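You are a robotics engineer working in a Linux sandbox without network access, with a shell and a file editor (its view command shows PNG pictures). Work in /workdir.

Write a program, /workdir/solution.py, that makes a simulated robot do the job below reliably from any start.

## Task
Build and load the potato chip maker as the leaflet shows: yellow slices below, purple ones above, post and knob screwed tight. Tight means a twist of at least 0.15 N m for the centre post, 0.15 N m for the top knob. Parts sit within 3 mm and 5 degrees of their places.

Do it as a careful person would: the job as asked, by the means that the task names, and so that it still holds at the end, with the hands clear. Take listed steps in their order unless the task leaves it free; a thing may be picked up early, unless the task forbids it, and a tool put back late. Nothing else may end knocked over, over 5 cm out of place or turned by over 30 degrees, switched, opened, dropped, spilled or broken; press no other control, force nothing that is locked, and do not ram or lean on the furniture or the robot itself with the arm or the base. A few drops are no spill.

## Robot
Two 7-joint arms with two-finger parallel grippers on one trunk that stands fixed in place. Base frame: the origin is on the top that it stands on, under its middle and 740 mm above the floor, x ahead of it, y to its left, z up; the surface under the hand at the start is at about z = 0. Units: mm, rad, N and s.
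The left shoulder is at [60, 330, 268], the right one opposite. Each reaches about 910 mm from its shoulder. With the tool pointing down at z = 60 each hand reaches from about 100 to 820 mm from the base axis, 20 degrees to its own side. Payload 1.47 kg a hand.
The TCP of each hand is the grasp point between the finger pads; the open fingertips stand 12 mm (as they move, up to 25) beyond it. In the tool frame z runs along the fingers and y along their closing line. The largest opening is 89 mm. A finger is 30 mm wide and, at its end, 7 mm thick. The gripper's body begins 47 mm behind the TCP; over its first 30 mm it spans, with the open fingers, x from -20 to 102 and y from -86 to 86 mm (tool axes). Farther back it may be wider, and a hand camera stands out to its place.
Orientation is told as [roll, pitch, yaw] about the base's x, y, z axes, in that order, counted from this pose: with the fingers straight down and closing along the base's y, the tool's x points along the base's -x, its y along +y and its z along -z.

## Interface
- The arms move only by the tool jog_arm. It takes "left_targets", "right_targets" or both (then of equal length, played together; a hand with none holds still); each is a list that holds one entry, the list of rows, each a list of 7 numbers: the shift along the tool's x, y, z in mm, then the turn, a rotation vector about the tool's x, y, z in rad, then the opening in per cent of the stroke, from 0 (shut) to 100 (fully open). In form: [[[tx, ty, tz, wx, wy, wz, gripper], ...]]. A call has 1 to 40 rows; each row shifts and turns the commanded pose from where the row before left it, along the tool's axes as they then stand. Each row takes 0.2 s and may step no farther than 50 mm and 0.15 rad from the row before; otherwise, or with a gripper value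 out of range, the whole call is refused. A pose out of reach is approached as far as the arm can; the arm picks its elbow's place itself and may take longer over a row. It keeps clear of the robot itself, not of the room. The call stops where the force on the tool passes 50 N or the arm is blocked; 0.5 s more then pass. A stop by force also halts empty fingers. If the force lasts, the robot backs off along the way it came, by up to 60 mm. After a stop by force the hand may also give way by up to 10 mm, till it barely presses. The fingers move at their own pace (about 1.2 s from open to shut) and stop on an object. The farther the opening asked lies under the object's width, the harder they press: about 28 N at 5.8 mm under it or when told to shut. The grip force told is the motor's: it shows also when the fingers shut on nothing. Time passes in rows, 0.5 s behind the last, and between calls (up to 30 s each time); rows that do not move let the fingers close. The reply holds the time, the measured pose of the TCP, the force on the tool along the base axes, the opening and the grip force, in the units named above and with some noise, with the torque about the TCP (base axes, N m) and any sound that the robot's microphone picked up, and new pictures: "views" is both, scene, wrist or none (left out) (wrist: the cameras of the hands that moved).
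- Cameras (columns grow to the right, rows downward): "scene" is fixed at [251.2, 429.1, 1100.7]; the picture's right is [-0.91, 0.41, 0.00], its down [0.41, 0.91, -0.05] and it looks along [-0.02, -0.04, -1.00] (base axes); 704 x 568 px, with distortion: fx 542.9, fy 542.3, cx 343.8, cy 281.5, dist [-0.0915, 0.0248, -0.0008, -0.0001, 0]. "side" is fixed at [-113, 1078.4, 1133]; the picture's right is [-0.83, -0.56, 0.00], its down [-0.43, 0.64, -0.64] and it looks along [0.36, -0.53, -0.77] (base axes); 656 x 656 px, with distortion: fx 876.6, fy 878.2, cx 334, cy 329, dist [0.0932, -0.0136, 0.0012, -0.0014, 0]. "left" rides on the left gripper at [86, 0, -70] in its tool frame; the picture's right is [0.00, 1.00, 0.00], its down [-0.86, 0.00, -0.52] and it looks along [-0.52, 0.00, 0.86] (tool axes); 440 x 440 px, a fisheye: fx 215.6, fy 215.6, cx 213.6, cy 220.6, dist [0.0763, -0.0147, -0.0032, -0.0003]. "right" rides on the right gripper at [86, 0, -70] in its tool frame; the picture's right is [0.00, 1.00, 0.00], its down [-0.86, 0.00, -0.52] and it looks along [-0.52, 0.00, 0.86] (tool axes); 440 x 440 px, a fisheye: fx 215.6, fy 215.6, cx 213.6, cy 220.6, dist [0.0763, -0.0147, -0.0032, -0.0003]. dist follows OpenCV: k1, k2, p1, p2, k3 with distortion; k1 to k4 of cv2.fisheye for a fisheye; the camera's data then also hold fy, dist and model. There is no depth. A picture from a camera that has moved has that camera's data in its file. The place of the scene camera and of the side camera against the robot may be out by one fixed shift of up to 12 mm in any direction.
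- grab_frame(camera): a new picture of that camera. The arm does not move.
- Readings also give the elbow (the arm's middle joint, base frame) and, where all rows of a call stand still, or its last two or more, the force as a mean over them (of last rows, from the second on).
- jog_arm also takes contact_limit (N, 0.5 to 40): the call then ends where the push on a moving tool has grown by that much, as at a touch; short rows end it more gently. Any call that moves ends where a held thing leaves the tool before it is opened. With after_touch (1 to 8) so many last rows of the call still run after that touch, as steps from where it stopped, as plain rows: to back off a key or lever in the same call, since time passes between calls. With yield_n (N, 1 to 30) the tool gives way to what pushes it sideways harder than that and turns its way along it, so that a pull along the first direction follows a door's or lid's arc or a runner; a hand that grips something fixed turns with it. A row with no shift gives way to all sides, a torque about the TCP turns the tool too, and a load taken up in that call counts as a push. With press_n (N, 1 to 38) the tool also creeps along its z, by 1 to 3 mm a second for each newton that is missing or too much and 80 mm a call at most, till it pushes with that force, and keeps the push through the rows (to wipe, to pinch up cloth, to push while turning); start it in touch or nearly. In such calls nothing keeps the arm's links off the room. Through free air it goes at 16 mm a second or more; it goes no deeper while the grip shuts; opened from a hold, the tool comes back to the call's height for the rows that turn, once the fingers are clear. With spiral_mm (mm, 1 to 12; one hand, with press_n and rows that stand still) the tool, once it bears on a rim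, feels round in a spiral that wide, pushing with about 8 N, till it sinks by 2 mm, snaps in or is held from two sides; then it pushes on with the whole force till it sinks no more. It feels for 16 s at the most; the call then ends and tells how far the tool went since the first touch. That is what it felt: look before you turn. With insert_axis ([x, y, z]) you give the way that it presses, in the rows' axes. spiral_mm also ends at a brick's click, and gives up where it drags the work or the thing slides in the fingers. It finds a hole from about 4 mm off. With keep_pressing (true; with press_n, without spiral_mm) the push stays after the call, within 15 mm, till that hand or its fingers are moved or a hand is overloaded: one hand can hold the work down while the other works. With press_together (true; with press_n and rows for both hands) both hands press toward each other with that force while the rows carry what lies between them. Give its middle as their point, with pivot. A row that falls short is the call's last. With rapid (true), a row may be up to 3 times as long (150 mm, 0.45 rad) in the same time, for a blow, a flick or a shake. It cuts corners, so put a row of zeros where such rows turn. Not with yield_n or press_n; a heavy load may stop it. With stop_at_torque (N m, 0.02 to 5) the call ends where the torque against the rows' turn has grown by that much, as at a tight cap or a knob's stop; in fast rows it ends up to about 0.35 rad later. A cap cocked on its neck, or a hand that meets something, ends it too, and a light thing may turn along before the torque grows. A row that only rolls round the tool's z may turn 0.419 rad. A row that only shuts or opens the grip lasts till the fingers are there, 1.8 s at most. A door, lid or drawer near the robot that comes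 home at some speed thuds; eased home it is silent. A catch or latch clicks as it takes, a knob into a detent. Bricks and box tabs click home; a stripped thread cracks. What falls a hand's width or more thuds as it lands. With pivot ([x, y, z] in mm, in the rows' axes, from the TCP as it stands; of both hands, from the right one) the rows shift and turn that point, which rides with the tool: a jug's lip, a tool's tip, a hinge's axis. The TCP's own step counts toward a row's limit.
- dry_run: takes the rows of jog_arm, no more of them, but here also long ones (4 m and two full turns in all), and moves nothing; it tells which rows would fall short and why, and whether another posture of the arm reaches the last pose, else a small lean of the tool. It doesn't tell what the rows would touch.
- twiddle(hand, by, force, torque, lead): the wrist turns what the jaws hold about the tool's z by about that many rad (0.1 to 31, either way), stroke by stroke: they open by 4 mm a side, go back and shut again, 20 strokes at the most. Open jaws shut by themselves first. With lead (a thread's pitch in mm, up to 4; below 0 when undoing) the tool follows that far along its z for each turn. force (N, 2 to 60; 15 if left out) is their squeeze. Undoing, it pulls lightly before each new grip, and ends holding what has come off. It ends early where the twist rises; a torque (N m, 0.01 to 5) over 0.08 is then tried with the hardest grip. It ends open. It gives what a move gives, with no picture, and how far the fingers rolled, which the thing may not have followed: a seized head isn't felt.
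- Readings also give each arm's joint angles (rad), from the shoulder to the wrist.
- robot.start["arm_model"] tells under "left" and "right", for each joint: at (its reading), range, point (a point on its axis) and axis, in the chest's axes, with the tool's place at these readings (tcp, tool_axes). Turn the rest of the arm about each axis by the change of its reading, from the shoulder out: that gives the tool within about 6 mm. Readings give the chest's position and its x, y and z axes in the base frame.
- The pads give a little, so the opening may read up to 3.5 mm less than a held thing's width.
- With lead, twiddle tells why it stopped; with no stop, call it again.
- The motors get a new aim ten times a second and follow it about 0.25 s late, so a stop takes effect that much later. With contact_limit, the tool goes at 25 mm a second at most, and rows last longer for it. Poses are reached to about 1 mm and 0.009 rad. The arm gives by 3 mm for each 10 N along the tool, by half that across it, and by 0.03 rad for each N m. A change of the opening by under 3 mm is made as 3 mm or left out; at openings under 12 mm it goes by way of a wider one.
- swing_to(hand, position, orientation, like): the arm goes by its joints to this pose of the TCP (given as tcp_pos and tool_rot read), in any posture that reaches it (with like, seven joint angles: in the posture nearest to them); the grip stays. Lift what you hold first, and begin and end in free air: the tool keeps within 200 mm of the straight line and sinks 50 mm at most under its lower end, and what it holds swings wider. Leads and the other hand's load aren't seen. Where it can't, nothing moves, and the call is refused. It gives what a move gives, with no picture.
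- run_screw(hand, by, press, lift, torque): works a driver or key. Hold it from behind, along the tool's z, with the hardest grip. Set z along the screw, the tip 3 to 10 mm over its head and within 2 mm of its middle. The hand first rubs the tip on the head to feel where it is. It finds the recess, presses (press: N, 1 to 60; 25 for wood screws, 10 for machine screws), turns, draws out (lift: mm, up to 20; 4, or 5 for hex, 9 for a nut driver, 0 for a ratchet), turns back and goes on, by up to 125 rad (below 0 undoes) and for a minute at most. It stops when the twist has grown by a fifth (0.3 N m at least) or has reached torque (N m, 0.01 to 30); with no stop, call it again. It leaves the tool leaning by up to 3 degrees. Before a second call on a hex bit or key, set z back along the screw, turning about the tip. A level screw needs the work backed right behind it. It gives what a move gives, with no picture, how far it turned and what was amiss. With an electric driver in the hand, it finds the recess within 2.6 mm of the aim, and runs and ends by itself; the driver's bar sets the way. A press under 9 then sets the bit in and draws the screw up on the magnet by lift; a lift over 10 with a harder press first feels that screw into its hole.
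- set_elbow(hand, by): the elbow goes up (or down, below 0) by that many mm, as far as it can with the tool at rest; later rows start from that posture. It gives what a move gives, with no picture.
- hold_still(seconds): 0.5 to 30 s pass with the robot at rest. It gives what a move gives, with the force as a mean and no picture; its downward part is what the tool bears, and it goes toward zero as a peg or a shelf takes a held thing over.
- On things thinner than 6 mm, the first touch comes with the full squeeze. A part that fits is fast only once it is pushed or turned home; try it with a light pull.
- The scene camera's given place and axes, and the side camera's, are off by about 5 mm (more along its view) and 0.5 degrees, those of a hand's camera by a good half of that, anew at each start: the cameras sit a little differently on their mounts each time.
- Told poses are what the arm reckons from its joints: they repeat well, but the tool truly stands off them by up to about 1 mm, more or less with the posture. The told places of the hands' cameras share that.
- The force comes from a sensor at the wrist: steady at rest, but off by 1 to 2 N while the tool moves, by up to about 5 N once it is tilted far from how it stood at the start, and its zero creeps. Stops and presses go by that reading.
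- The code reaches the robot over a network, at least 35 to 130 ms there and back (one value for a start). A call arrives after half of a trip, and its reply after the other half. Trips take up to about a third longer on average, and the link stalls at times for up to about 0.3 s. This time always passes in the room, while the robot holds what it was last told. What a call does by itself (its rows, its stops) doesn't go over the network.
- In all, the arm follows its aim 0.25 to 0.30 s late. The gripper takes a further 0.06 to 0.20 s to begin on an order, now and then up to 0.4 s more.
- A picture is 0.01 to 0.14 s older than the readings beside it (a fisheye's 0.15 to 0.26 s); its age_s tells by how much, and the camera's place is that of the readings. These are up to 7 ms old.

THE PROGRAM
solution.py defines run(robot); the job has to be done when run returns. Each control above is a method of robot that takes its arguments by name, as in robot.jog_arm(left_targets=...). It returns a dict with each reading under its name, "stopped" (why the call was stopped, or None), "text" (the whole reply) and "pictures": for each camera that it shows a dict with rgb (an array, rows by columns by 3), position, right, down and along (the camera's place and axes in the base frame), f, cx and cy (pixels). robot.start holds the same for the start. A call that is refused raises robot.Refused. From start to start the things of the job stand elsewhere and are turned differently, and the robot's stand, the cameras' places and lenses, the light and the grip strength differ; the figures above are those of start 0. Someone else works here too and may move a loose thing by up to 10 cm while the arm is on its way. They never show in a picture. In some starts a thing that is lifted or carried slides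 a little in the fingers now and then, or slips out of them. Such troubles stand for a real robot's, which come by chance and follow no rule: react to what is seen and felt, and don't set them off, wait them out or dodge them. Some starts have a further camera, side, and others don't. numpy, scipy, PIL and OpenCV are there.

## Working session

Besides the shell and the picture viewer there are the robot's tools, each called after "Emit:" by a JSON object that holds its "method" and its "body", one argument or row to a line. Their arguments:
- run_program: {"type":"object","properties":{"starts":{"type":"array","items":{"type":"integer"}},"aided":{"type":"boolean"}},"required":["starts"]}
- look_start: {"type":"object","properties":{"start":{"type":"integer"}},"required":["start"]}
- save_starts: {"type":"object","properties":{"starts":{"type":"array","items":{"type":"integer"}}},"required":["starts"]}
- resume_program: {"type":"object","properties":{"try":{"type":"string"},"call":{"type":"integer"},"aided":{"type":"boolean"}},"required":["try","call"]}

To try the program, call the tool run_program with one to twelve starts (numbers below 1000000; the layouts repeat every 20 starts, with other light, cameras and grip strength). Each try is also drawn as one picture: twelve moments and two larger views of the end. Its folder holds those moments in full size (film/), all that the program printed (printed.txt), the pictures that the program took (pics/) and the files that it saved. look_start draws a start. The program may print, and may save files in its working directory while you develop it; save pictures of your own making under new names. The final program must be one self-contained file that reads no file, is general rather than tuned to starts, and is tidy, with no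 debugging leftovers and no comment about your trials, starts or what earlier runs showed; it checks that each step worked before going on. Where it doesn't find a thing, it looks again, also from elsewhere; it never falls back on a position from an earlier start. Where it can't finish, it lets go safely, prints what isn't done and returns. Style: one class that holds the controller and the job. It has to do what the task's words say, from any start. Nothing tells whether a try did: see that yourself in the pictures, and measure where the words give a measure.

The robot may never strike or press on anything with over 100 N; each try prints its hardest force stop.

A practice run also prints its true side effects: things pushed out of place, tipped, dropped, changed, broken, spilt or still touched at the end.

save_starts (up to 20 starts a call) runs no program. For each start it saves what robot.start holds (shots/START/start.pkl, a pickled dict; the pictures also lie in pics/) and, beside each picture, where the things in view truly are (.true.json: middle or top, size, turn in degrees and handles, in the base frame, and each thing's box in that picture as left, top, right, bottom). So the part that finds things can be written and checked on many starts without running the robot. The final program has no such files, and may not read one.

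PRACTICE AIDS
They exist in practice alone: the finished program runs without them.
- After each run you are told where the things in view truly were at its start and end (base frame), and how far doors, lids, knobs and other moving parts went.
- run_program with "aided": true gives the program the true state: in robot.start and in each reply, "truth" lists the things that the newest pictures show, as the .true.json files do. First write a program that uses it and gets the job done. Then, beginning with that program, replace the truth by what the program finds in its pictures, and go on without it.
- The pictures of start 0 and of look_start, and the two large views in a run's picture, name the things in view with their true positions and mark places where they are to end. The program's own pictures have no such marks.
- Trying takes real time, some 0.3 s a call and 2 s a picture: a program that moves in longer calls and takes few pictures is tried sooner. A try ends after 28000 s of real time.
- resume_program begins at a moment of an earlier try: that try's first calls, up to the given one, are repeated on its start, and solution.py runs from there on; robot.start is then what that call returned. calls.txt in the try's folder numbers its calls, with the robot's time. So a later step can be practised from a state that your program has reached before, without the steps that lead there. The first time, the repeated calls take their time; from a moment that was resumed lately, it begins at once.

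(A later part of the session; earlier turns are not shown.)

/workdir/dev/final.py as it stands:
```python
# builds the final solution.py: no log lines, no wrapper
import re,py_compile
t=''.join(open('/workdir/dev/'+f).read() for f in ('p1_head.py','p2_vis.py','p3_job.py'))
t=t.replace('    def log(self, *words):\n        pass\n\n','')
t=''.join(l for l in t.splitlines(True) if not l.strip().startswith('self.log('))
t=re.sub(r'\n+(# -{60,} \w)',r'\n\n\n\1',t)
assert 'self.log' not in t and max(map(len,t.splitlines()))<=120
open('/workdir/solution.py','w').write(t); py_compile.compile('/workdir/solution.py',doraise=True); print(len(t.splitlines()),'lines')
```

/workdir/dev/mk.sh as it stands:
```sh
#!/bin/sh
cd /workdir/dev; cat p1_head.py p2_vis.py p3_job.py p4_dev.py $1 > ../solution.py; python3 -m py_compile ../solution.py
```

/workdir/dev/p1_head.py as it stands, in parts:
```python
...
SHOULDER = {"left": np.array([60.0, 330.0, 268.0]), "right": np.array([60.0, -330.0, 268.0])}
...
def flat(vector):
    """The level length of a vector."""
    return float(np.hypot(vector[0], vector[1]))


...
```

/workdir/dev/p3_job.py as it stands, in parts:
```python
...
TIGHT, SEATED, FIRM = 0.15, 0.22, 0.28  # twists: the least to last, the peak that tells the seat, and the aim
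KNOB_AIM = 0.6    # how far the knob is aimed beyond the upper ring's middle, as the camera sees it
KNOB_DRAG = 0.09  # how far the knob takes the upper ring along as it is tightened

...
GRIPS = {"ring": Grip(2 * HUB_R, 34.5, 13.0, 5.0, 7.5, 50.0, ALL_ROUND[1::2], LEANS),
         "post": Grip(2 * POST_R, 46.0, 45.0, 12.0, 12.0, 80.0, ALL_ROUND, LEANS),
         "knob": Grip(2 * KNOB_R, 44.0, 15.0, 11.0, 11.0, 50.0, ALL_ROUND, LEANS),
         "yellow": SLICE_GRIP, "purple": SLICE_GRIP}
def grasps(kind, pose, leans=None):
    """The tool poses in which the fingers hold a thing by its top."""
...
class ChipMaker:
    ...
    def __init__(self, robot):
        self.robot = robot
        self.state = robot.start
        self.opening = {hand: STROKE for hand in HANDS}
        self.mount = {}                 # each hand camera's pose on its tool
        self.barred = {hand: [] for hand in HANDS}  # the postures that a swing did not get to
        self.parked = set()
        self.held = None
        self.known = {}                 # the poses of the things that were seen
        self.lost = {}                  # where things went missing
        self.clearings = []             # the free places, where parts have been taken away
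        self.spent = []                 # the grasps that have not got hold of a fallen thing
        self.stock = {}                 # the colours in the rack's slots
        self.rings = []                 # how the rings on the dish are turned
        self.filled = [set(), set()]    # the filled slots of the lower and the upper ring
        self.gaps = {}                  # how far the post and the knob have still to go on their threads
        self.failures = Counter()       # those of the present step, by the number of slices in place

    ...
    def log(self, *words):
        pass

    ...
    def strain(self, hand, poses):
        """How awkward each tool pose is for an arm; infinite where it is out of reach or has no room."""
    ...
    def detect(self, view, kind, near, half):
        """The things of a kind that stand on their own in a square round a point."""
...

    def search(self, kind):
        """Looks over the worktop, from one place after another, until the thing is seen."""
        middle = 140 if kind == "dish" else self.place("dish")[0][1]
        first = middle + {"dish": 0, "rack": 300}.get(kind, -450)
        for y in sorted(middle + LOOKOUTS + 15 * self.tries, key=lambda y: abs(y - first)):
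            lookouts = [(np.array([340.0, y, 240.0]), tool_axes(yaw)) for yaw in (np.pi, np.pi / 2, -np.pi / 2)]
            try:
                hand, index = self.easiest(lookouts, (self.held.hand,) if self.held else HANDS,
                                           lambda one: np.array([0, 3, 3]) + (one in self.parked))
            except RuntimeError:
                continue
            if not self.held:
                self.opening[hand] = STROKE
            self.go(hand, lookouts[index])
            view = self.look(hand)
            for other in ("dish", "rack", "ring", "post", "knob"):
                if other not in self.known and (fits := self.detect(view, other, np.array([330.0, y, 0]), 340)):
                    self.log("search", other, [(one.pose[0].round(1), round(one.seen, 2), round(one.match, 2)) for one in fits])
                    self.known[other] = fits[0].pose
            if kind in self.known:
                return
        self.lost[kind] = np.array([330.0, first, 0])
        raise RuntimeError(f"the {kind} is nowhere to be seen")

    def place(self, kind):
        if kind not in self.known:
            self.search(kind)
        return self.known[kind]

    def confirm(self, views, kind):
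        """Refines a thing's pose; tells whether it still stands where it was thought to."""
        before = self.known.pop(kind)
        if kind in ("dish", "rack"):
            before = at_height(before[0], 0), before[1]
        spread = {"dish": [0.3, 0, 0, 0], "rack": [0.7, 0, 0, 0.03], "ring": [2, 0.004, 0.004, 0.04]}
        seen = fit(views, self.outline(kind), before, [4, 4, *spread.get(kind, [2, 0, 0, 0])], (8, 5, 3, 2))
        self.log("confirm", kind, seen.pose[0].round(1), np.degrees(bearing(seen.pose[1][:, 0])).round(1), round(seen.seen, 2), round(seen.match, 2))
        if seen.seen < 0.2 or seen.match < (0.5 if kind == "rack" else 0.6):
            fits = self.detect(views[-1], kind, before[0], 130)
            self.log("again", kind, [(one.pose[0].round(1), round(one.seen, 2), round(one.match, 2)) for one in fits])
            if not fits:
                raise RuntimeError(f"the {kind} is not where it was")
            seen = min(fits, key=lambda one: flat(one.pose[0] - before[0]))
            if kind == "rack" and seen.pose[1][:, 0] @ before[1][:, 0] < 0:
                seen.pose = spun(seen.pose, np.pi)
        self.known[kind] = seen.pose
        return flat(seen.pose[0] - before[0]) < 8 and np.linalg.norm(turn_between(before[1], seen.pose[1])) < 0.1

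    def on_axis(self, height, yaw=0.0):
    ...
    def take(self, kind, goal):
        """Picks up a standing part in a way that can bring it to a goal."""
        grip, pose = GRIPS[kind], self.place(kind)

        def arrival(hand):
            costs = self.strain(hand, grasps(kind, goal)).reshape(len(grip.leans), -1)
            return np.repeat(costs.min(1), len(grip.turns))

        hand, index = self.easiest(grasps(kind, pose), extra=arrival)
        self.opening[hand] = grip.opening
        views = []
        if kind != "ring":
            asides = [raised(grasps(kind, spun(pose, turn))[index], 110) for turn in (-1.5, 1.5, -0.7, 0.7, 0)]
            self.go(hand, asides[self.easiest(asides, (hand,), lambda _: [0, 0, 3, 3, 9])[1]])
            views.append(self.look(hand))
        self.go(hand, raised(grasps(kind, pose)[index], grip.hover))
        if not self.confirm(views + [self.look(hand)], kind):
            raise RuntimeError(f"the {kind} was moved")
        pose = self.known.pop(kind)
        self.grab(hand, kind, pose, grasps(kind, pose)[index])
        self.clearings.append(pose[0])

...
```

```bash
cd /workdir; sed -n '560,768p' dev/p3_job.py
```

```text
        """Looks from all sides, first where it went missing, for a thing in any pose."""
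        dish = self.on_axis(0)[0]
        first, places = self.lost.get(kind, dish), [np.array([300.0, y, 0]) for y in dish[1] + LOOKOUTS]
        nearest = np.clip(first, places[0] - [40, 0, 0], places[-1] + [100, 0, 0])
        for near in [nearest, *sorted(places, key=lambda at: flat(at - first))]:
            poses = [(at_height(near, TRAVEL_Z), tool_axes(yaw + 0.2 * self.tries)) for yaw in ALL_ROUND]
            hand, index = self.easiest(poses, extra=lambda one: flat(near - SHOULDER[one]) / 300 + (one in self.parked))
            self.opening[hand] = STROKE
            views = []
            for pose in (poses[(index + turn) % 12] for turn in (-3, 0, 3)):
                if np.isfinite(self.strain(hand, [pose])[0]):
                    self.go(hand, pose)
                    views.append(self.look(hand))
            for view, body in itertools.product(views, self.standing()):
                paint(view, view.free, swollen(body, 2.0), 0)
            if kind == "ring":
                seats = [self.on_axis(z)[0] for z in RING_Z[:len(self.rings)]]
                fits = [one for z in (3, 18, 40, RING_Z[1]) for one in find_rings(views, near + z * UP, 190, 0.15)
                        if all(np.linalg.norm(one.pose[0] - seat) > 15 for seat in seats)]
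                fits = sorted(best_first(fits, 0.4, 0.6), key=lambda one: flat(one.pose[0] - first))
            else:
                fits = find_fallen(views, kind, near, 190)
            fits = [one for one in fits if kind == "ring" or self.rests(kind, one.pose)]
            self.log("stray", kind, near, [(one.pose[0].round(1), round(np.degrees(slant(one.pose[1][:, 1 if kind in COLOURS else 2]))), round(one.seen, 2), round(one.match, 2)) for one in fits])
            if fits:
                self.lost[kind] = fits[0].pose[0]
                if first_sight and flat(fits[0].pose[0] - near) > 100:
                    return self.find_stray(kind, first_sight=False)
                return fits[0].pose, views
        raise RuntimeError(f"the {name_of(kind)} is nowhere to be seen")

    def slide_clear(self, colour, middle):
        """Slides a lying slice under a leaning fingertip to where the fingers can point straight down at it."""
        def ground(way):
            return max(clutter[np.linalg.norm((clutter - middle - way)[:, :2], axis=1) < 15, 2], default=0.0)

        def level(way):
            spots = [*np.linspace(0 * way, way, 12), *(way + 20 * heading(ALL_ROUND))]
            return 150 < (middle + way)[0] < 450 and np.ptp([ground(spot) for spot in spots]) < 1

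        clutter, corner = self.clutter(), np.array([FINGER_HALF - 3, 0, 0])
        ways = [way for length in (40, 70, 100, 150, 200) for way in length * heading(ALL_ROUND) if level(way)]
        ends = [(middle + way + 20 * UP, tool_axes(np.pi)) for way in ways]
        hand, index = self.easiest(ends, extra=lambda _: [flat(way) / 100 for way in ways])
        way, tools = ways[index], []
        for yaw, lean in itertools.product(ALL_ROUND, (-0.45, -0.3, -0.15, 0.15, 0.3, 0.45)):
            tools.append(compose((middle, tool_axes(yaw, lean)), upright(np.sign(lean) * corner - tip_length(0) * UP)))
        blocked = [any(in_the_way((tool[0] + part * way + 3 * UP, tool[1]), 0, clutter) for part in (0, 0.5, 1))
                   for tool in tools]
        arrival = self.strain(hand, [(position + way, axes) for position, axes in tools])
        tool = tools[self.easiest(tools, (hand,), lambda _: np.where(blocked, np.inf, arrival))[1]]
        self.opening[hand] = 0.0
        self.go(hand, raised(tool, 30))
        self.settle(hand, raised(tool, 12))
        if self.feel(hand, raised(tool, -6), 2, 1.0) > 14:
            raise RuntimeError("the fingers met something on their way to the slice")
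        here = self.tool(hand)
        self.log("slide", middle, way, slant(-tool[1][:, 2]), here[0] - tool[0], self.state[hand + "_contact_force"])
        self.jog(hand, [[0] * 6] * 4 + self.steps(hand, (here[0] + way, here[1]), 5.0), press_n=2)
        self.log("slid", self.tool(hand)[0] - here[0], self.state[hand + "_contact_force"])
        self.lost[colour] = middle + way
        self.rise(hand, 30)

    def pick_up(self, kind, pose, views):
        """Picks up a fallen thing: a slice by its faces or else its rim, a post or knob if possible by its foot."""
        def cost(thing, tool, width):
            above, beside = (in_the_way(raised(tool, by), max(width + 6, 22), clutter) for by in (30, 2))
            edge_on = width == 2 * SLICE_R and abs(unit(apply(tool, CAMERA) - thing[0]) @ thing[1][:, 1]) < 0.3
            awkward = 2 * (thing[1][:, 2] @ tool[1][:, 0] > 0.3) + 5 * edge_on
            repeats = sum(np.interp(tool[1][:, 0] @ axes[:, 0], [0, 0.97, 1], [0, 2, 6])
                          for position, axes in self.spent if flat(position - tool[0]) < 30)
            return np.inf if above else 2 * np.sqrt(beside) + width / 10 + awkward + repeats

        def detours(one):
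            blocking = np.array([blocks_top(kind, compose(invert(tool), thing)) for thing, tool, _ in options])
            relay = kind in THREAD and not self.reaches_thread(OTHER[one], kind)
            return (one in self.parked) + blocking * flat(self.clearings[0] - SHOULDER[one]) / 70 + 4 * relay

        clutter = self.clutter()
        ground = max(clutter[np.linalg.norm(clutter - pose[0], axis=1) < 7, 2], default=0.0)
        pose = raised(pose, max(ground + SLICE_T / 2 - pose[0][2], 0))
        options = fallen_grasps(kind, pose)
        costs = np.array([cost(*option) for option in options])
        try:
            hand, index = self.easiest([tool for _, tool, _ in options], extra=lambda one: costs + detours(one))
        except RuntimeError:
            if kind in COLOURS and abs(pose[1][2, 1]) > 0.8:
                self.slide_clear(kind, pose[0])
            raise
        thing, tool, width = options[index]
        self.spent.append(tool)
        self.opening[hand] = max(width + 6, 22)
        self.go(hand, raised(tool, 45))
        seen = fit([*views, self.look(hand)], solid_outline(kind), thing, [3, 3, 3, 0, 0, 0])
        self.log("pick", hand, width, costs[index], seen.pose[0] - thing[0], seen.match, "yaw", bearing(-tool[1][:, 0]), "slant", slant(-tool[1][:, 2]))
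        thing, tool = seen.pose, (tool[0] + seen.pose[0] - thing[0], tool[1])
        if width == SLICE_T:
            self.grab(hand, kind, thing, tool)
        else:
            self.settle(hand, raised(tool, 35))
            if kind in COLOURS:
                thing = self.pinch_rim(hand, kind, thing, tool)
            else:
                self.touch_down(hand, kind, tool)
                self.set_fingers(hand, 0.0)
            self.take_hold(hand, kind, thing, width)
            self.rise(hand, 45)
            view, tool = self.look(hand), self.tool(hand)
            self.held.pose = compose(invert(tool), right_way_round([view], kind, compose(tool, self.held.pose)))
            self.inspect_hold(view)
        self.spent.clear()

    def touch_down(self, hand, kind, tool):
        """Lowers the open fingers round a lying thing until they touch what it lies on."""
        if self.feel(hand, raised(tool, 8), 3) < 2:
            self.settle(hand, raised(tool, 8))
        left = self.feel(hand, raised(tool, -5), 3, 1.0)
        self.log("pick down", left, (self.tool(hand)[0] - tool[0]) @ tool[1], self.state[hand + "_contact_force"])
        if left > max(7, 6 + self.tries):
            raise RuntimeError(f"the fingers met something on their way round the {name_of(kind)}")

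    def pinch_rim(self, hand, colour, pose, tool):
        """Lifts a slice a little by its rim, lightly since a firm squeeze there breaks it; gives its pose."""
        for opening in 2 * SLICE_R - np.array([0.7, 0.9, 0.9, 0.9, 1.3]):
            self.touch_down(hand, colour, tool)
            self.rise(hand, tip_length(opening) - tip_length(self.width(hand)) + 0.3)
            self.set_fingers(hand, opening)
            self.log("pinch", opening, self.width(hand), self.state[hand + "_gripper_force"], self.state[hand + "_contact_force"], self.tool(hand)[0][2] - tip_length(opening))
            lift = 8 + self.feel(hand, raised(self.tool(hand), 8), 5)
            view = self.look(hand)
            lying, lifted = (fit([view], solid_outline(colour), raised(pose, by), [1, 1, 1, 0.05, 0, 0], (4, 3, 2))
                             for by in (0, lift))
            self.log("pinched", lift, lying.match, lifted.match, lying.pose[0] - pose[0], lifted.pose[0] - pose[0])
            if lifted.match > lying.match + 0.1:
                return lifted.pose
            self.set_fingers(hand, 2 * SLICE_R + 6)
            if lying.match < 0.4:
                break
        raise RuntimeError("the fingers missed the slice's rim")

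    def set_aside(self, hand):
        """Puts the held part down in the clear, where a hand can take it: by its foot if it lies, else by its top."""
        held, lies = self.held, blocks_top(self.held.kind, self.held.pose)
        rest = (np.array([-POST_H / 2, 0, POST_R]), turned([0, np.pi / 2, 0])) if lies else upright([0, 0, 0])
        clear = np.linalg.norm((self.clutter() - held.origin[0])[:, :2], axis=1).min() > POST_H
        places = self.clearings + [at_height(held.origin[0], 0)] * int(clear)
        poses = [compose(upright(place, yaw), rest) for place in places for yaw in ALL_ROUND]
        later = [fallen_grasps(held.kind, pose)[0][1] if lies else grasps(held.kind, pose)[0] for pose in poses]
        costs = self.strain(hand, later) + 3 * (np.arange(len(poses)) // len(ALL_ROUND))
        held.origin = poses[self.easiest([self.carrying(pose) for pose in poses], (held.hand,), lambda _: costs)[1]]
        self.lost[held.kind] = held.origin[0]
        self.put_back()

    def reaches_thread(self, hand, kind):
        return np.isfinite(self.strain(hand, grasps(kind, self.on_axis(SEAT_Z[kind]), (0,)))).sum() > 3

    def hand_over(self):
        """Passes a thing that is held sideways or upside down to the other hand, which takes it by its top."""
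        giver, kind, top = self.held.hand, self.held.kind, self.held.pose[1][:, 2]
        if top[2] < -0.6:
            return
        taker, lean = OTHER[giver], np.arctan2(top[0], -top[2]) / 2
        axes = tool_axes(bearing(SHOULDER[taker] - SHOULDER[giver]) + np.pi * (lean > 0), lean)
        if flat(self.tool(giver)[0] - MEETING) > 400:
            self.go(giver, HOME[giver])
        self.go(giver, (MEETING - axes @ self.held.pose[0], axes))
        self.inspect_hold(self.look(giver))
        thing = compose(self.tool(giver), self.held.pose)
        if kind in COLOURS:  # the closing fingers are to push it into the other hand rather than out of it
            thing = thing[0] - 2 * axes[:, 2], thing[1]
        options = [backed(grasp, 10 * (kind == "knob")) for grasp in grasps(kind, thing, (0,))]
        grasp = options[self.easiest(options, (taker,), lambda _: [4 * axes[2, 0] for _, axes in options])[1]]
        self.unpark(taker)
        self.set_fingers(taker, GRIPS[kind].opening)
        self.swing(taker, backed(grasp, GRIPS[kind].hover + 25))
        self.settle(taker, backed(grasp, 30))
        self.feel(taker, grasp, 3)
        self.log("meet", lean, (self.tool(taker)[0] - grasp[0]) @ grasp[1], self.state[giver + "_joint angles"], self.state[taker + "_joint angles"], self.picture(taker) and "")
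        if np.linalg.norm(self.tool(taker)[0] - grasp[0]) > 4:
            raise RuntimeError(f"the fingers met something on their way round the {name_of(kind)}")
        self.set_fingers(taker, 0.0)
        self.take_hold(taker, kind, thing, GRIPS[kind].width)
        self.set_fingers(giver, self.width(giver) + 16)
        self.move(giver, backed(self.tool(giver), 80), 20.0)

    def fetch(self, kind, goal):
        """Gets hold of a part by its top, wherever it stands or lies."""
        if not self.held and kind in self.lost:
            pose, views = self.find_stray(kind)
            if kind == "ring" or slant(pose[1][:, 2]) < 0.6:
                self.known[kind] = pose if kind == "ring" else upright(pose[0])
                del self.lost[kind]
            else:
                self.pick_up(kind, pose, views)
        if not self.held:
            self.take(kind, goal)
        elif blocks_top(kind, self.held.pose):
            self.set_aside(self.held.hand)
            raise RuntimeError(f"the {kind} had to be laid aside for a better grip")
        else:
            self.hand_over()
            if kind in THREAD and not self.reaches_thread(self.held.hand, kind):
                self.set_aside(OTHER[self.held.hand])
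                raise RuntimeError(f"the {kind} had to be set down for the other hand")

    # ------------------------------------------------------------ assembling

    def hover(self, height, yaws):
        """Brings the held part above a height on the dish's axis and looks at both; gives the yaw that it took."""
```

```bash
cd /workdir; grep -n "^def " dev/p2_vis.py; sed -n '/^def find_dish/,/^def slices_in/p' dev/p2_vis.py
```

```text
4:def told_pose(picture):
9:def make_view(picture, pose):
34:def project(view, points):
49:def sample(image, pixels):
55:def in_sight(view, points):
59:def tinted(view, tint):
64:def paint(view, mask, points, value):
71:def hide_hand(view, tool, width):
85:def level_map(view, centre, half, step):
96:def circle(centre, radius, count):
101:def line(start, end, count):
106:def cylinder(radius, low, high):
110:def sheet(half_x, half_y, z):
116:def swollen(body, by):
120:def silhouette(body, eye, spacing=1.5):
137:def facing(curve, eye):
143:def part_of(curve, keep, tint=None):
153:def placed(outline, pose):
159:def finger_outline(_eye):
169:def dish_outline(eye, covers=()):
179:def slit_outline(eye, top):
185:def spokes_outline(eye, filled=(), colour=None):
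195:def ring_outline(eye, filled=(), colour=None, hub=True):
202:def rack_outline(eye, stock=()):
217:def solid_outline(kind):
231:def slotted_outline(colour):
242:def nearest_edges(view, pixels, normals, tint, reach):
262:def match_edges(view, outline, pose, reach):
277:def fit(views, outline, pose, spread, reaches=(6, 4, 2.5, 2)):
309:def fit_fingers(view, tool):
321:def best(fits):
325:def best_first(fits, seen, match):
332:def peaks(score, points, count, apart):
342:def circle_votes(view, image, centre, half, step, radius, soft):
358:def find_dish(view, outline, near, half):
365:def slot_bearing(view, foot):
376:def find_rings(views, near, half, tilt=0.0):
392:def fit_ring(view, pose, spread, hub=True, **slices):
403:def find_standing(view, kind, near, half):
417:def overlap(view, mask, body):
425:def find_fallen(views, kind, near, half):
454:def bore_shown(view, foot):
462:def right_way_round(views, kind, pose):
470:def find_rack(view, near, half):
489:def held_middle(view, tool, middle, colour):
502:def slices_in(view, rack):
516:def slice_lean(view, slot, colour):
def find_dish(view, outline, near, half):
    votes, points = circle_votes(view, view.tints["blue"], at_height(near, DISH_RIM), half, 3.0, DISH_R, 0.15)
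    fits = [fit([view], outline, upright(at_height(point, 0)), [9, 9, 1, 0, 0, 0], (8, 4, 2.5, 2))
            for point in peaks(votes, points, 3, 4)]
    return best_first(fits, 0.25, 0.5)


def slot_bearing(view, foot):
    """The direction of a level ring's slots, from the edges that run outward."""
    angles = np.radians(np.arange(360.0))
    pixels = project(view, foot + (SLOT_H - 3) * UP + np.arange(32, 69, 2.0)[:, None, None] * heading(angles))
    dark = sample(view.tints["dark"], pixels)
    free = cv2.erode(sample(view.free, pixels), np.ones((1, 5)))
    edges = np.minimum(np.abs(np.roll(dark, 1, 1) - np.roll(dark, -1, 1)), 0.04) * free
    profile = edges.reshape(-1, 60).sum(0) / (free.reshape(-1, 60).sum(0) + 1e-6)
    return float(np.angle((profile * np.exp(6j * angles[:60])).sum()) / 6)


def find_rings(views, near, half, tilt=0.0):
    """The rings with their foot about as high as near, level within about tilt; the best match first."""
    votes = 0
    for radius, height, weight in ((RING_R, PLATE_H - 1, 1.0), (HUB_R, HUB_H, 0.6), (BORE_R, HUB_H, 0.3)):
        more, points = circle_votes(views[0], views[0].tints["dark"], near + height * UP, half, 2.0, radius, 0.04)
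        votes = votes + weight * more
    rings, spread = [], [4, 4, 1 + 40 * tilt, tilt, tilt, 0.06]
    for point in peaks(votes, points, 6, 3):
        foot = at_height(point, near[2])
        yaw = slot_bearing(views[0], foot)
        reaches = (10, 8, 6, 4, 3, 2) if tilt else (4, 3, 2, 2)
        rings.append(best(fit(views, ring_outline, upright(foot, yaw + off), spread, reaches)
                          for off in (-0.06, 0, 0.06)))
    return best_first(rings, 0.4, 0.66)


def fit_ring(view, pose, spread, hub=True, **slices):
    """Fits a ring that is about at a pose, however it has turned on its axis."""
    whole, spokes = partial(ring_outline, hub=hub, **slices), partial(spokes_outline, **slices)
    pose = fit([view], whole, pose, spread, (8, 5, 3, 2)).pose
    turns = [fit([view], spokes, spun(pose, turn), [0, 0, 0, 0, 0, 0.05], (3, 2))
             for turn in wrap(np.arange(15) * SIXTH / 15, SIXTH)]
    if best(turns).match > turns[0].match + 0.12:
        pose = best(turns).pose
    return fit([view], whole, pose, spread, (3, 2, 2))


def find_standing(view, kind, near, half):
    """The post or the knob, standing with its foot about as high as near."""
    radius, height = (POST_R, POST_H) if kind == "post" else (KNOB_R, KNOB_H)
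    teal, score = tinted(view, "teal"), 0
    for z in np.linspace(0, height, 4):
        points, pixels = level_map(view, near + z * UP, half, 2.0)
        score = score + cv2.GaussianBlur(sample(teal, pixels), (0, 0), radius / 4) / 4
    if score.max() < 0.4:
        return []
    fits = [fit([view], solid_outline(kind), upright(at_height(point, near[2])), [6, 6, 0.3, 0, 0, 0], (8, 4, 2.5, 2))
            for point in peaks(score, points, 3, 30)]
    return best_first(fits, 0.5, 0.8)


def overlap(view, mask, body):
    """The area that a body's picture shares with a mask, and the area of both together close by."""
    inside = np.zeros_like(view.free)
    paint(view, inside, body, 1)
    inside *= view.free
    return np.array([(inside * mask).sum(), (np.maximum(inside, mask) * cv2.dilate(inside, np.ones((11, 11)))).sum()])


def find_fallen(views, kind, near, half):
    """A slice, post or knob in any pose, from views of it from several sides."""
    tint, bodies = SOLIDS[kind]
    masks = [tinted(view, tint) for view in views]
    blobs = [np.sqrt(cv2.GaussianBlur(mask, (0, 0), 6)) for mask in masks]
    scores, levels = [], []
    for z in range(2, 135, 4):
        maps = [level_map(view, at_height(near, z), half, 3.0) for view in views]
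        scores.append(np.mean([sample(blob, pixels) for blob, (_, pixels) in zip(blobs, maps)], 0))
        levels.append(maps[0][0])
    points = np.take_along_axis(np.array(levels), np.argmax(scores, 0)[None, ..., None], 0)[0]
    if kind in ("post", "knob"):
        spread, attitudes = [6, 6, 6, 0.2, 0.2, 0], [(0, 0)] + [(yaw, 90) for yaw in range(0, 360, 15)]
    else:
        spread = [6, 6, 6, 0.3, 0, 0.3]
        attitudes = [(0, 90)] + [(yaw, tip) for tip in (62, 35, 10) for yaw in range(tip, 360 + tip, 45)]
    outline, fits = solid_outline(kind), []
    for point in peaks(np.max(scores, 0), points, 5, 8):
        starts = [(point - axes @ bodies[0].mean(0), axes)
                  for axes in Rotation.from_euler("ZX", attitudes, degrees=True).as_matrix()]
        rough = best(fit(views, outline, start, spread, (8, 5, 3)) for start in starts)
        one = fit(views, outline, rough.pose, spread, (4, 3, 2))
        shared, joint = sum(overlap(view, mask, apply(one.pose, bodies[0])) for view, mask in zip(views, masks))
        one.match = (one.match + 2 * shared / (joint + 1)) / 3
        one.pose = right_way_round(views, kind, one.pose)
        fits.append(one)
    return best_first(fits, 0.3, 0.43)


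def bore_shown(view, foot):
    """Above zero if an end of the knob shows a bore, below zero if it is plain, zero if it is hidden."""
    if unit(apply(invert(foot), view.pose[0]))[2] > -0.2 or not in_sight(view, [foot[0]])[0]:
        return 0.0
    inner, outer = sample(view.tints["dark"], project(view, apply(foot, [circle(0, r, 12)[0] for r in (2, 9)])))
    return float(inner.mean() - np.median(outer)) - 0.03


def right_way_round(views, kind, pose):
    """A thing's pose, turned end for end if it is the knob and its bore shows at the other end."""
    if kind != "knob":
        return pose
    flipped = compose(pose, (KNOB_H * UP, turned([np.pi, 0, 0])))
    return max(pose, flipped, key=lambda foot: sum(bore_shown(view, foot) for view in views))


def find_rack(view, near, half):
    step, orders = 5.0, ((1, 0), (0, 1))
    points, pixels = level_map(view, at_height(near, RACK_H), half + 160, step)
    free = cv2.erode(sample(view.free, pixels).astype(np.float32), np.ones((5, 5)))
    top = cv2.GaussianBlur(sample(np.minimum(view.tints["blue"], 0.03), pixels), (0, 0), 1.0)
    slopes = [np.clip(cv2.Sobel(top, -1, *order), -0.3, 0.3) * free for order in orders]
    guesses = []
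    for yaw in np.radians(np.arange(0, 180, 4.0)):
        shape, corners = np.zeros((71, 71), np.float32), apply(upright([0, 0, 0], yaw), RACK_BODY[:4])[:, :2]
        cv2.fillConvexPoly(shape, np.round((corners / step + 35) * 8).astype(np.int32), 1, shift=3)
        score = sum(cv2.filter2D(slope, -1, cv2.Sobel(shape, -1, *order), borderType=cv2.BORDER_CONSTANT)
                    for slope, order in zip(slopes, orders))
        score[np.abs(points - near)[..., :2].max(2) > half] = 0
        guesses.append((float(score.max()), upright(at_height(peaks(score, points, 1, 1)[0], 0), yaw)))
    guesses.sort(key=lambda guess: -guess[0])
    fits = [fit([view], rack_outline, pose, [8, 8, 1, 0, 0, 0.06], (9, 5, 3, 2)) for _, pose in guesses[:3]]
    return best_first(fits, 0.5, 0.7)


def held_middle(view, tool, middle, colour):
    """Where the middle of a slice is that shows edge-on between the fingers, and may have slid down."""
    sights = middle - np.arange(-1.5, 12, 0.25)[:, None] * UP - view.pose[0]
    half = np.arcsin(SLICE_R / np.linalg.norm(sights, axis=1))
    score = 0
    for side, tint in ((1, colour), (-1, "dark")):
        rays = [Rotation.from_rotvec(np.outer(side * (half + out), tool[1][:, 1])).apply(sights)
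                for out in (-0.006, 0.006)]
        inside, outside = sample(view.tints[tint], project(view, view.pose[0] + np.array(rays)))
        score = score + inside - outside
    return view.pose[0] + sights[np.argmax(score)]


def slices_in(view, rack):
```

View /workdir/runs/118_start942/pics/009_left.png

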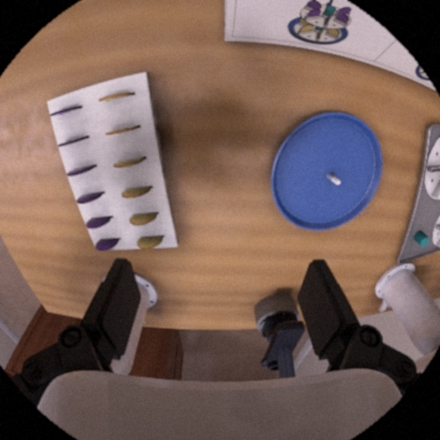

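```bash
cd /workdir; python3 - <<'EOF'
import glob,re,collections,numpy as np
R=collections.defaultdict(dict)
for f in sorted(glob.glob('runs/*/log.txt')):
    n=int(f.split('/')[1][:3])
    if n<45: continue
    for l in open(f):
        m=re.search(r'\] (search|again) (\w+) \[(.*)\]',l)
        if m:
            for k,(p,s,ma) in enumerate(re.findall(r'array\(\[([^\]]*)\]\), ([\d.]+), ([\d.]+)',m[3])):
                p=[float(x) for x in p.split(',')]
                R[m[1],m[2]][f.split('/')[1][4:],round(p[0]),round(p[1])]=(k,float(s),float(ma))
for key,v in R.items():
    a=np.array([(k[1],k[2],*x) for k,x in v.items()])
    print(key,len(a),'x',a[:,0].min(),a[:,0].max(),'match pct',np.percentile(a[:,4],[0,2,5,10,50]).round(2))
    for k,x in sorted(v.items(),key=lambda t:t[1][2])[:6]: print('    ',k,x)
    print('    low x',[(k,x) for k,x in v.items() if k[1]<110 or k[1]>520][:8])
EOF
```

```text
('search', 'dish') 72 x 280.0 362.0 match pct [0.69 0.71 0.74 0.78 0.88]
     ('start919', 323, 249) (0, 1.0, 0.69)
     ('start609', 357, 195) (0, 1.0, 0.71)
     ('start600', 323, 311) (0, 1.0, 0.72)
     ('start931', 340, 138) (0, 1.0, 0.73)
     ('start613', 334, 116) (0, 1.0, 0.74)
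     ('start921', 348, 354) (0, 1.0, 0.74)
    low x []
('search', 'ring') 180 x -3.0 435.0 match pct [0.66 0.67 0.67 0.69 0.78]
     ('start613', 377, -217) (0, 1.0, 0.66)
     ('start822', 374, -327) (0, 1.0, 0.66)
     ('start922', 374, -325) (0, 1.0, 0.66)
     ('start308', 378, -275) (1, 1.0, 0.67)
     ('start402', 373, -328) (1, 1.0, 0.67)
     ('start606', 324, -534) (0, 1.0, 0.67)
    low x [(('start942', -3, -27), (0, 0.72, 0.68))]
('search', 'post') 73 x 307.0 432.0 match pct [0.84 0.87 0.89 0.91 0.98]
     ('start825', 396, -258) (0, 1.0, 0.84)
     ('start13', 389, -348) (0, 1.0, 0.86)
     ('start33', 391, -346) (0, 1.0, 0.88)
     ('start213', 391, -348) (0, 1.0, 0.89)
     ('start613', 388, -348) (0, 1.0, 0.89)
     ('start204', 432, -457) (0, 1.0, 0.91)
    low x []
('search', 'knob') 78 x 147.0 347.0 match pct [0.82 0.91 0.95 0.97 1.  ]
     ('start603', 347, -200) (0, 1.0, 0.82)
     ('start4', 259, -280) (0, 1.0, 0.87)
     ('start204', 258, -279) (0, 1.0, 0.94)
     ('start2', 202, -322) (0, 0.91, 0.95)
     ('start822', 204, -320) (0, 1.0, 0.95)
     ('start825', 227, -76) (0, 1.0, 0.96)
    low x []
('search', 'rack') 39 x 276.0 352.0 match pct [0.7  0.73 0.75 0.75 0.95]
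     ('start308', 347, 400) (0, 0.95, 0.7)
     ('start613', 326, 449) (0, 0.81, 0.74)
     ('start213', 326, 449) (0, 0.83, 0.75)
     ('start13', 326, 451) (0, 0.8, 0.75)
     ('start33', 325, 450) (0, 0.82, 0.75)
     ('start927', 319, 264) (0, 0.98, 0.82)
    low x []
('again', 'rack') 1 x 280.0 280.0 match pct [0.98 0.98 0.98 0.98 0.98]
     ('start216', 280, 577) (0, 0.59, 0.98)
    low x []
('again', 'knob') 2 x 222.0 260.0 match pct [0.9  0.9  0.9  0.91 0.94]
     ('start831', 260, -315) (0, 1.0, 0.9)
     ('start927', 222, -452) (0, 1.0, 0.99)
    low x []
```

```bash
cd /workdir; cp dev/p3_job.py dev/p3_v11.bak; python3 - <<'EOF'
p='dev/p3_job.py'; t=open(p).read()
def sub(a,b):
    global t
    assert t.count(a)==1,a
    t=t.replace(a,b)
sub('''        self.lost = {}                  # where things went missing
''','''        self.lost = {}                  # where things went missing
        self.sought = []                # where a hand has gone for a part without seeing it close up
''')
sub('''    def search(self, kind):
''','''    def doubtful(self, pose):
        """Whether a thing seems to stand on the robot's own stand, or where it was sought twice in vain."""
        return pose[0][0] < SHOULDER["left"][0] or sum(flat(pose[0] - place) < 30 for place in self.sought) > 1

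    def search(self, kind):
''')
sub('''            for other in ("dish", "rack", "ring", "post", "knob"):
                if other not in self.known and (fits := self.detect(view, other, np.array([330.0, y, 0]), 340)):
''','''            for other in ("dish", "rack", "ring", "post", "knob"):
                fits = [] if other in self.known else self.detect(view, other, np.array([330.0, y, 0]), 340)
                if fits := [one for one in fits if not self.doubtful(one.pose)]:
''')
sub('''        self.lost[kind] = np.array([330.0, first, 0])
''','''        self.sought.clear()
        self.lost[kind] = np.array([330.0, first, 0])
''')
sub('''        self.known[kind] = seen.pose
        return flat(''','''        self.known[kind] = seen.pose
        self.sought.clear()
        return flat(''')
sub('''        grip, pose = GRIPS[kind], self.place(kind)

        def arrival(hand):
            costs = self.strain(hand, grasps(kind, goal)).reshape(len(grip.leans), -1)
            return np.repeat(costs.min(1), len(grip.turns))

''','''        def arrival(hand):
            costs = self.strain(hand, grasps(kind, goal)).reshape(len(grip.leans), -1)
            return np.repeat(costs.min(1), len(grip.turns))

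        if self.sought and self.doubtful(self.place(kind)):
            del self.known[kind]
        grip, pose = GRIPS[kind], self.place(kind)
        self.sought.append(pose[0])
''')
open(p,'w').write(t)
EOF
cat > dev/h_doubt.py <<'EOF'


def dev_hook(job):
    job.doubtful = lambda pose: sum(flat(pose[0] - place) < 30 for place in job.sought) > 1
    plan = job.plan
    job.plan = lambda: plan()[:3]
EOF
sh dev/mk.sh h_doubt.py
```

```text
(no output)
```

Emit:
{"method": "run_program", "body": {
  "starts": [942],
  "aided": true
}}

```text
start 942: the program ran to its end; ended at 102 s after 61 calls; force stops 0; side effects: none; picture: runs/120_start942/film.png
truly, at the start (base frame, mm): drip dish middle [326.0, -33.0, 21.0], turned -166.0 degrees; slotted ring middle [243.0, -446.0, 13.0], turned -79.0 degrees; yellow potato slice middle [217.0, 249.0, 28.0], turned -85.0 degrees; yellow potato slice middle [261.0, 252.0, 28.0], turned -85.0 degrees; yellow potato slice middle [305.0, 256.0, 28.0], turned -85.0 degrees; yellow potato slice middle [349.0, 260.0, 28.0], turned -85.0 degrees; yellow potato slice middle [393.0, 263.0, 28.0], turned -85.0 degrees; yellow potato slice middle [436.0, 267.0, 28.0], turned -85.0 degrees; slotted ring middle [373.0, -328.0, 13.0], turned -79.0 degrees; purple potato slice middle [210.0, 328.0, 28.0], turned -85.0 degrees; purple potato slice middle [254.0, 332.0, 28.0], turned -85.0 degrees; purple potato slice middle [298.0, 336.0, 28.0], turned -85.0 degrees; purple potato slice middle [342.0, 339.0, 28.0], turned -85.0 degrees; purple potato slice middle [386.0, 343.0, 28.0], turned -85.0 degrees; purple potato slice middle [430.0, 347.0, 28.0], turned -85.0 degrees; centre post middle [413.0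, -453.0, 49.0], turned 101.0 degrees
truly, at the end (base frame, mm): drip dish middle [326.0, -33.0, 21.0], turned -166.0 degrees; slotted ring middle [327.0, -32.0, 19.0], turned 38.0 degrees; yellow potato slice middle [217.0, 249.0, 28.0], turned -85.0 degrees; yellow potato slice middle [261.0, 252.0, 28.0], turned -85.0 degrees; yellow potato slice middle [305.0, 256.0, 28.0], turned -85.0 degrees; yellow potato slice middle [349.0, 260.0, 28.0], turned -85.0 degrees; yellow potato slice middle [393.0, 263.0, 28.0], turned -85.0 degrees; yellow potato slice middle [436.0, 267.0, 28.0], turned -85.0 degrees; slotted ring middle [373.0, -328.0, 13.0], turned -79.0 degrees; purple potato slice middle [210.0, 328.0, 28.0], turned -85.0 degrees; purple potato slice middle [254.0, 332.0, 28.0], turned -85.0 degrees; purple potato slice middle [298.0, 336.0, 28.0], turned -85.0 degrees; purple potato slice middle [342.0, 339.0, 28.0], turned -85.0 degrees; purple potato slice middle [386.0, 343.0, 28.0], turned -85.0 degrees; purple potato slice middle [430.0, 347.0, 28.0], turned -85.0 degrees; centre post middle [413.0, -453.0, 49.0], turned 101.0 degrees
Setback: it found no way there; nothing moved.
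Setback: it found no way there; nothing moved.
CRASH : job.run()
         ~~~~~~~^^
  File "solution.py", line 1735, in run
    elif abs(self.skew()) > np.radians(5):
             ~~~~~~~~~^^
  File "solution.py", line 1077, in skew
    return wrap(self.rings[1] - self.rings[0], SIXTH)
                ~~~~~~~~~~^^^
IndexError: list index out of range
```

```bash
cd /workdir; python3 - <<'EOF'
import glob,re,numpy as np
w=lambda a:(a+30)%60-30
for f in sorted(glob.glob('runs/*/log.txt')):
    n=int(f.split('/')[1][:3])
    if n<80: continue
    L=open(f).read().split('\n'); lo=None; pre=None; post=None; stage=0; tw=[]
    for l in L:
        if 'STEP screw_on knob' in l: stage=1
        if 'STEP load 1' in l and stage==1: stage=2
        m=re.search(r'see ring (\d) \[.*\] (-?[\d.]+)',l)
        if m:
            if m[1]=='0': lo=float(m[2])
            elif stage<2: pre=float(m[2])
            elif post is None: post=float(m[2])
        m=re.search(r'stroke .*\[([^\]]*)\]$',l)
        if m and stage==1 and m[1]: tw=m[1]
    if None not in (lo,pre,post): print(f.split('/')[1],'pre %.1f drag %.1f end %.1f'%(w(pre-lo),w(pre-post),w(post-lo)),str(tw)[:30])
EOF
```

```text
110_start919 pre 5.8 drag 4.1 end 1.7 0.31
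110_start920 pre 5.8 drag 4.2 end 1.6 0.32
110_start921 pre 6.1 drag 3.3 end 2.8 0.34
110_start922 pre 4.7 drag 4.6 end 0.1 0.23, 0.33
110_start923 pre 5.4 drag 3.3 end 2.1 0.3
110_start926 pre 4.6 drag 3.9 end 0.7 0.31
110_start927 pre 5.2 drag 3.8 end 1.4 0.29
110_start931 pre 5.5 drag 5.3 end 0.2 0.29
```

```bash
cd /workdir; python3 - <<'EOF'
import glob,re,numpy as np,collections
w=lambda a:(a+30)%60-30
D=collections.defaultdict(list)
for f in sorted(glob.glob('runs/*/log.txt')):
    n=int(f.split('/')[1][:3])
    if n<40: continue
    L=open(f).read().split('\n'); lo=None; pre=None; post=None; stage=0; tw=[]
    for l in L:
        if 'STEP screw_on knob' in l: stage=1
        if 'STEP load 1' in l and stage==1: stage=2
        m=re.search(r'see ring (\d) \[.*\] (-?[\d.]+)',l)
        if m:
            if m[1]=='0': lo=float(m[2])
            elif stage<2: pre=float(m[2])
            elif post is None: post=float(m[2])
    if None not in (lo,pre,post): D[n].append(round(w(pre-post),1))
for n,v in D.items(): print(n,v)
EOF
```

```text
43 [1.7, 3.6, 1.9, 2.5, 2.0, 2.8, 0.8, 4.4]
44 [5.8, 2.8, 2.1, 4.3, 2.7, 1.1, 2.4]
45 [5.4, 1.0, 2.6, 3.3, 2.3, 2.3, 1.2, 1.7]
59 [4.1]
110 [4.1, 4.2, 3.3, 4.6, 3.3, 3.9, 3.8, 5.3]
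```

```bash
cd /workdir; sed -i 's/^KNOB_AIM = 0.6    # /KNOB_AIM = 0.6     # /; s/^KNOB_DRAG = 0.09  # /KNOB_DRAG = 0.075  # /' dev/p3_job.py; grep -n "^KNOB_" dev/p3_job.py; python3 dev/final.py && cp solution.py dev/final_v8.py; diff dev/final_v7.py dev/final_v8.py
```

```text
10:KNOB_AIM = 0.6     # how far the knob is aimed beyond the upper ring's middle, as the camera sees it
11:KNOB_DRAG = 0.075  # how far the knob takes the upper ring along as it is tightened
1708 lines
699,700c699,700
< KNOB_AIM = 0.6    # how far the knob is aimed beyond the upper ring's middle, as the camera sees it
< KNOB_DRAG = 0.09  # how far the knob takes the upper ring along as it is tightened
---
> KNOB_AIM = 0.6     # how far the knob is aimed beyond the upper ring's middle, as the camera sees it
> KNOB_DRAG = 0.075  # how far the knob takes the upper ring along as it is tightened
793a794
>         self.sought = []                # where a hand has gone for a part without seeing it close up
1006a1008,1011
>     def doubtful(self, pose):
>         """Whether a thing seems to stand on the robot's own stand, or where it was sought twice in vain."""
>         return pose[0][0] < SHOULDER["left"][0] or sum(flat(pose[0] - place) < 30 for place in self.sought) > 1
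> 
1023c1028,1029
<                 if other not in self.known and (fits := self.detect(view, other, np.array([330.0, y, 0]), 340)):
---
>                 fits = [] if other in self.known else self.detect(view, other, np.array([330.0, y, 0]), 340)
>                 if fits := [one for one in fits if not self.doubtful(one.pose)]:
1026a1033
>         self.sought.clear()
1049a1057
>         self.sought.clear()
1155,1156d1162
<         grip, pose = GRIPS[kind], self.place(kind)
< 
1160a1167,1170
>         if self.sought and self.doubtful(self.place(kind)):
>             del self.known[kind]
>         grip, pose = GRIPS[kind], self.place(kind)
>         self.sought.append(pose[0])
```

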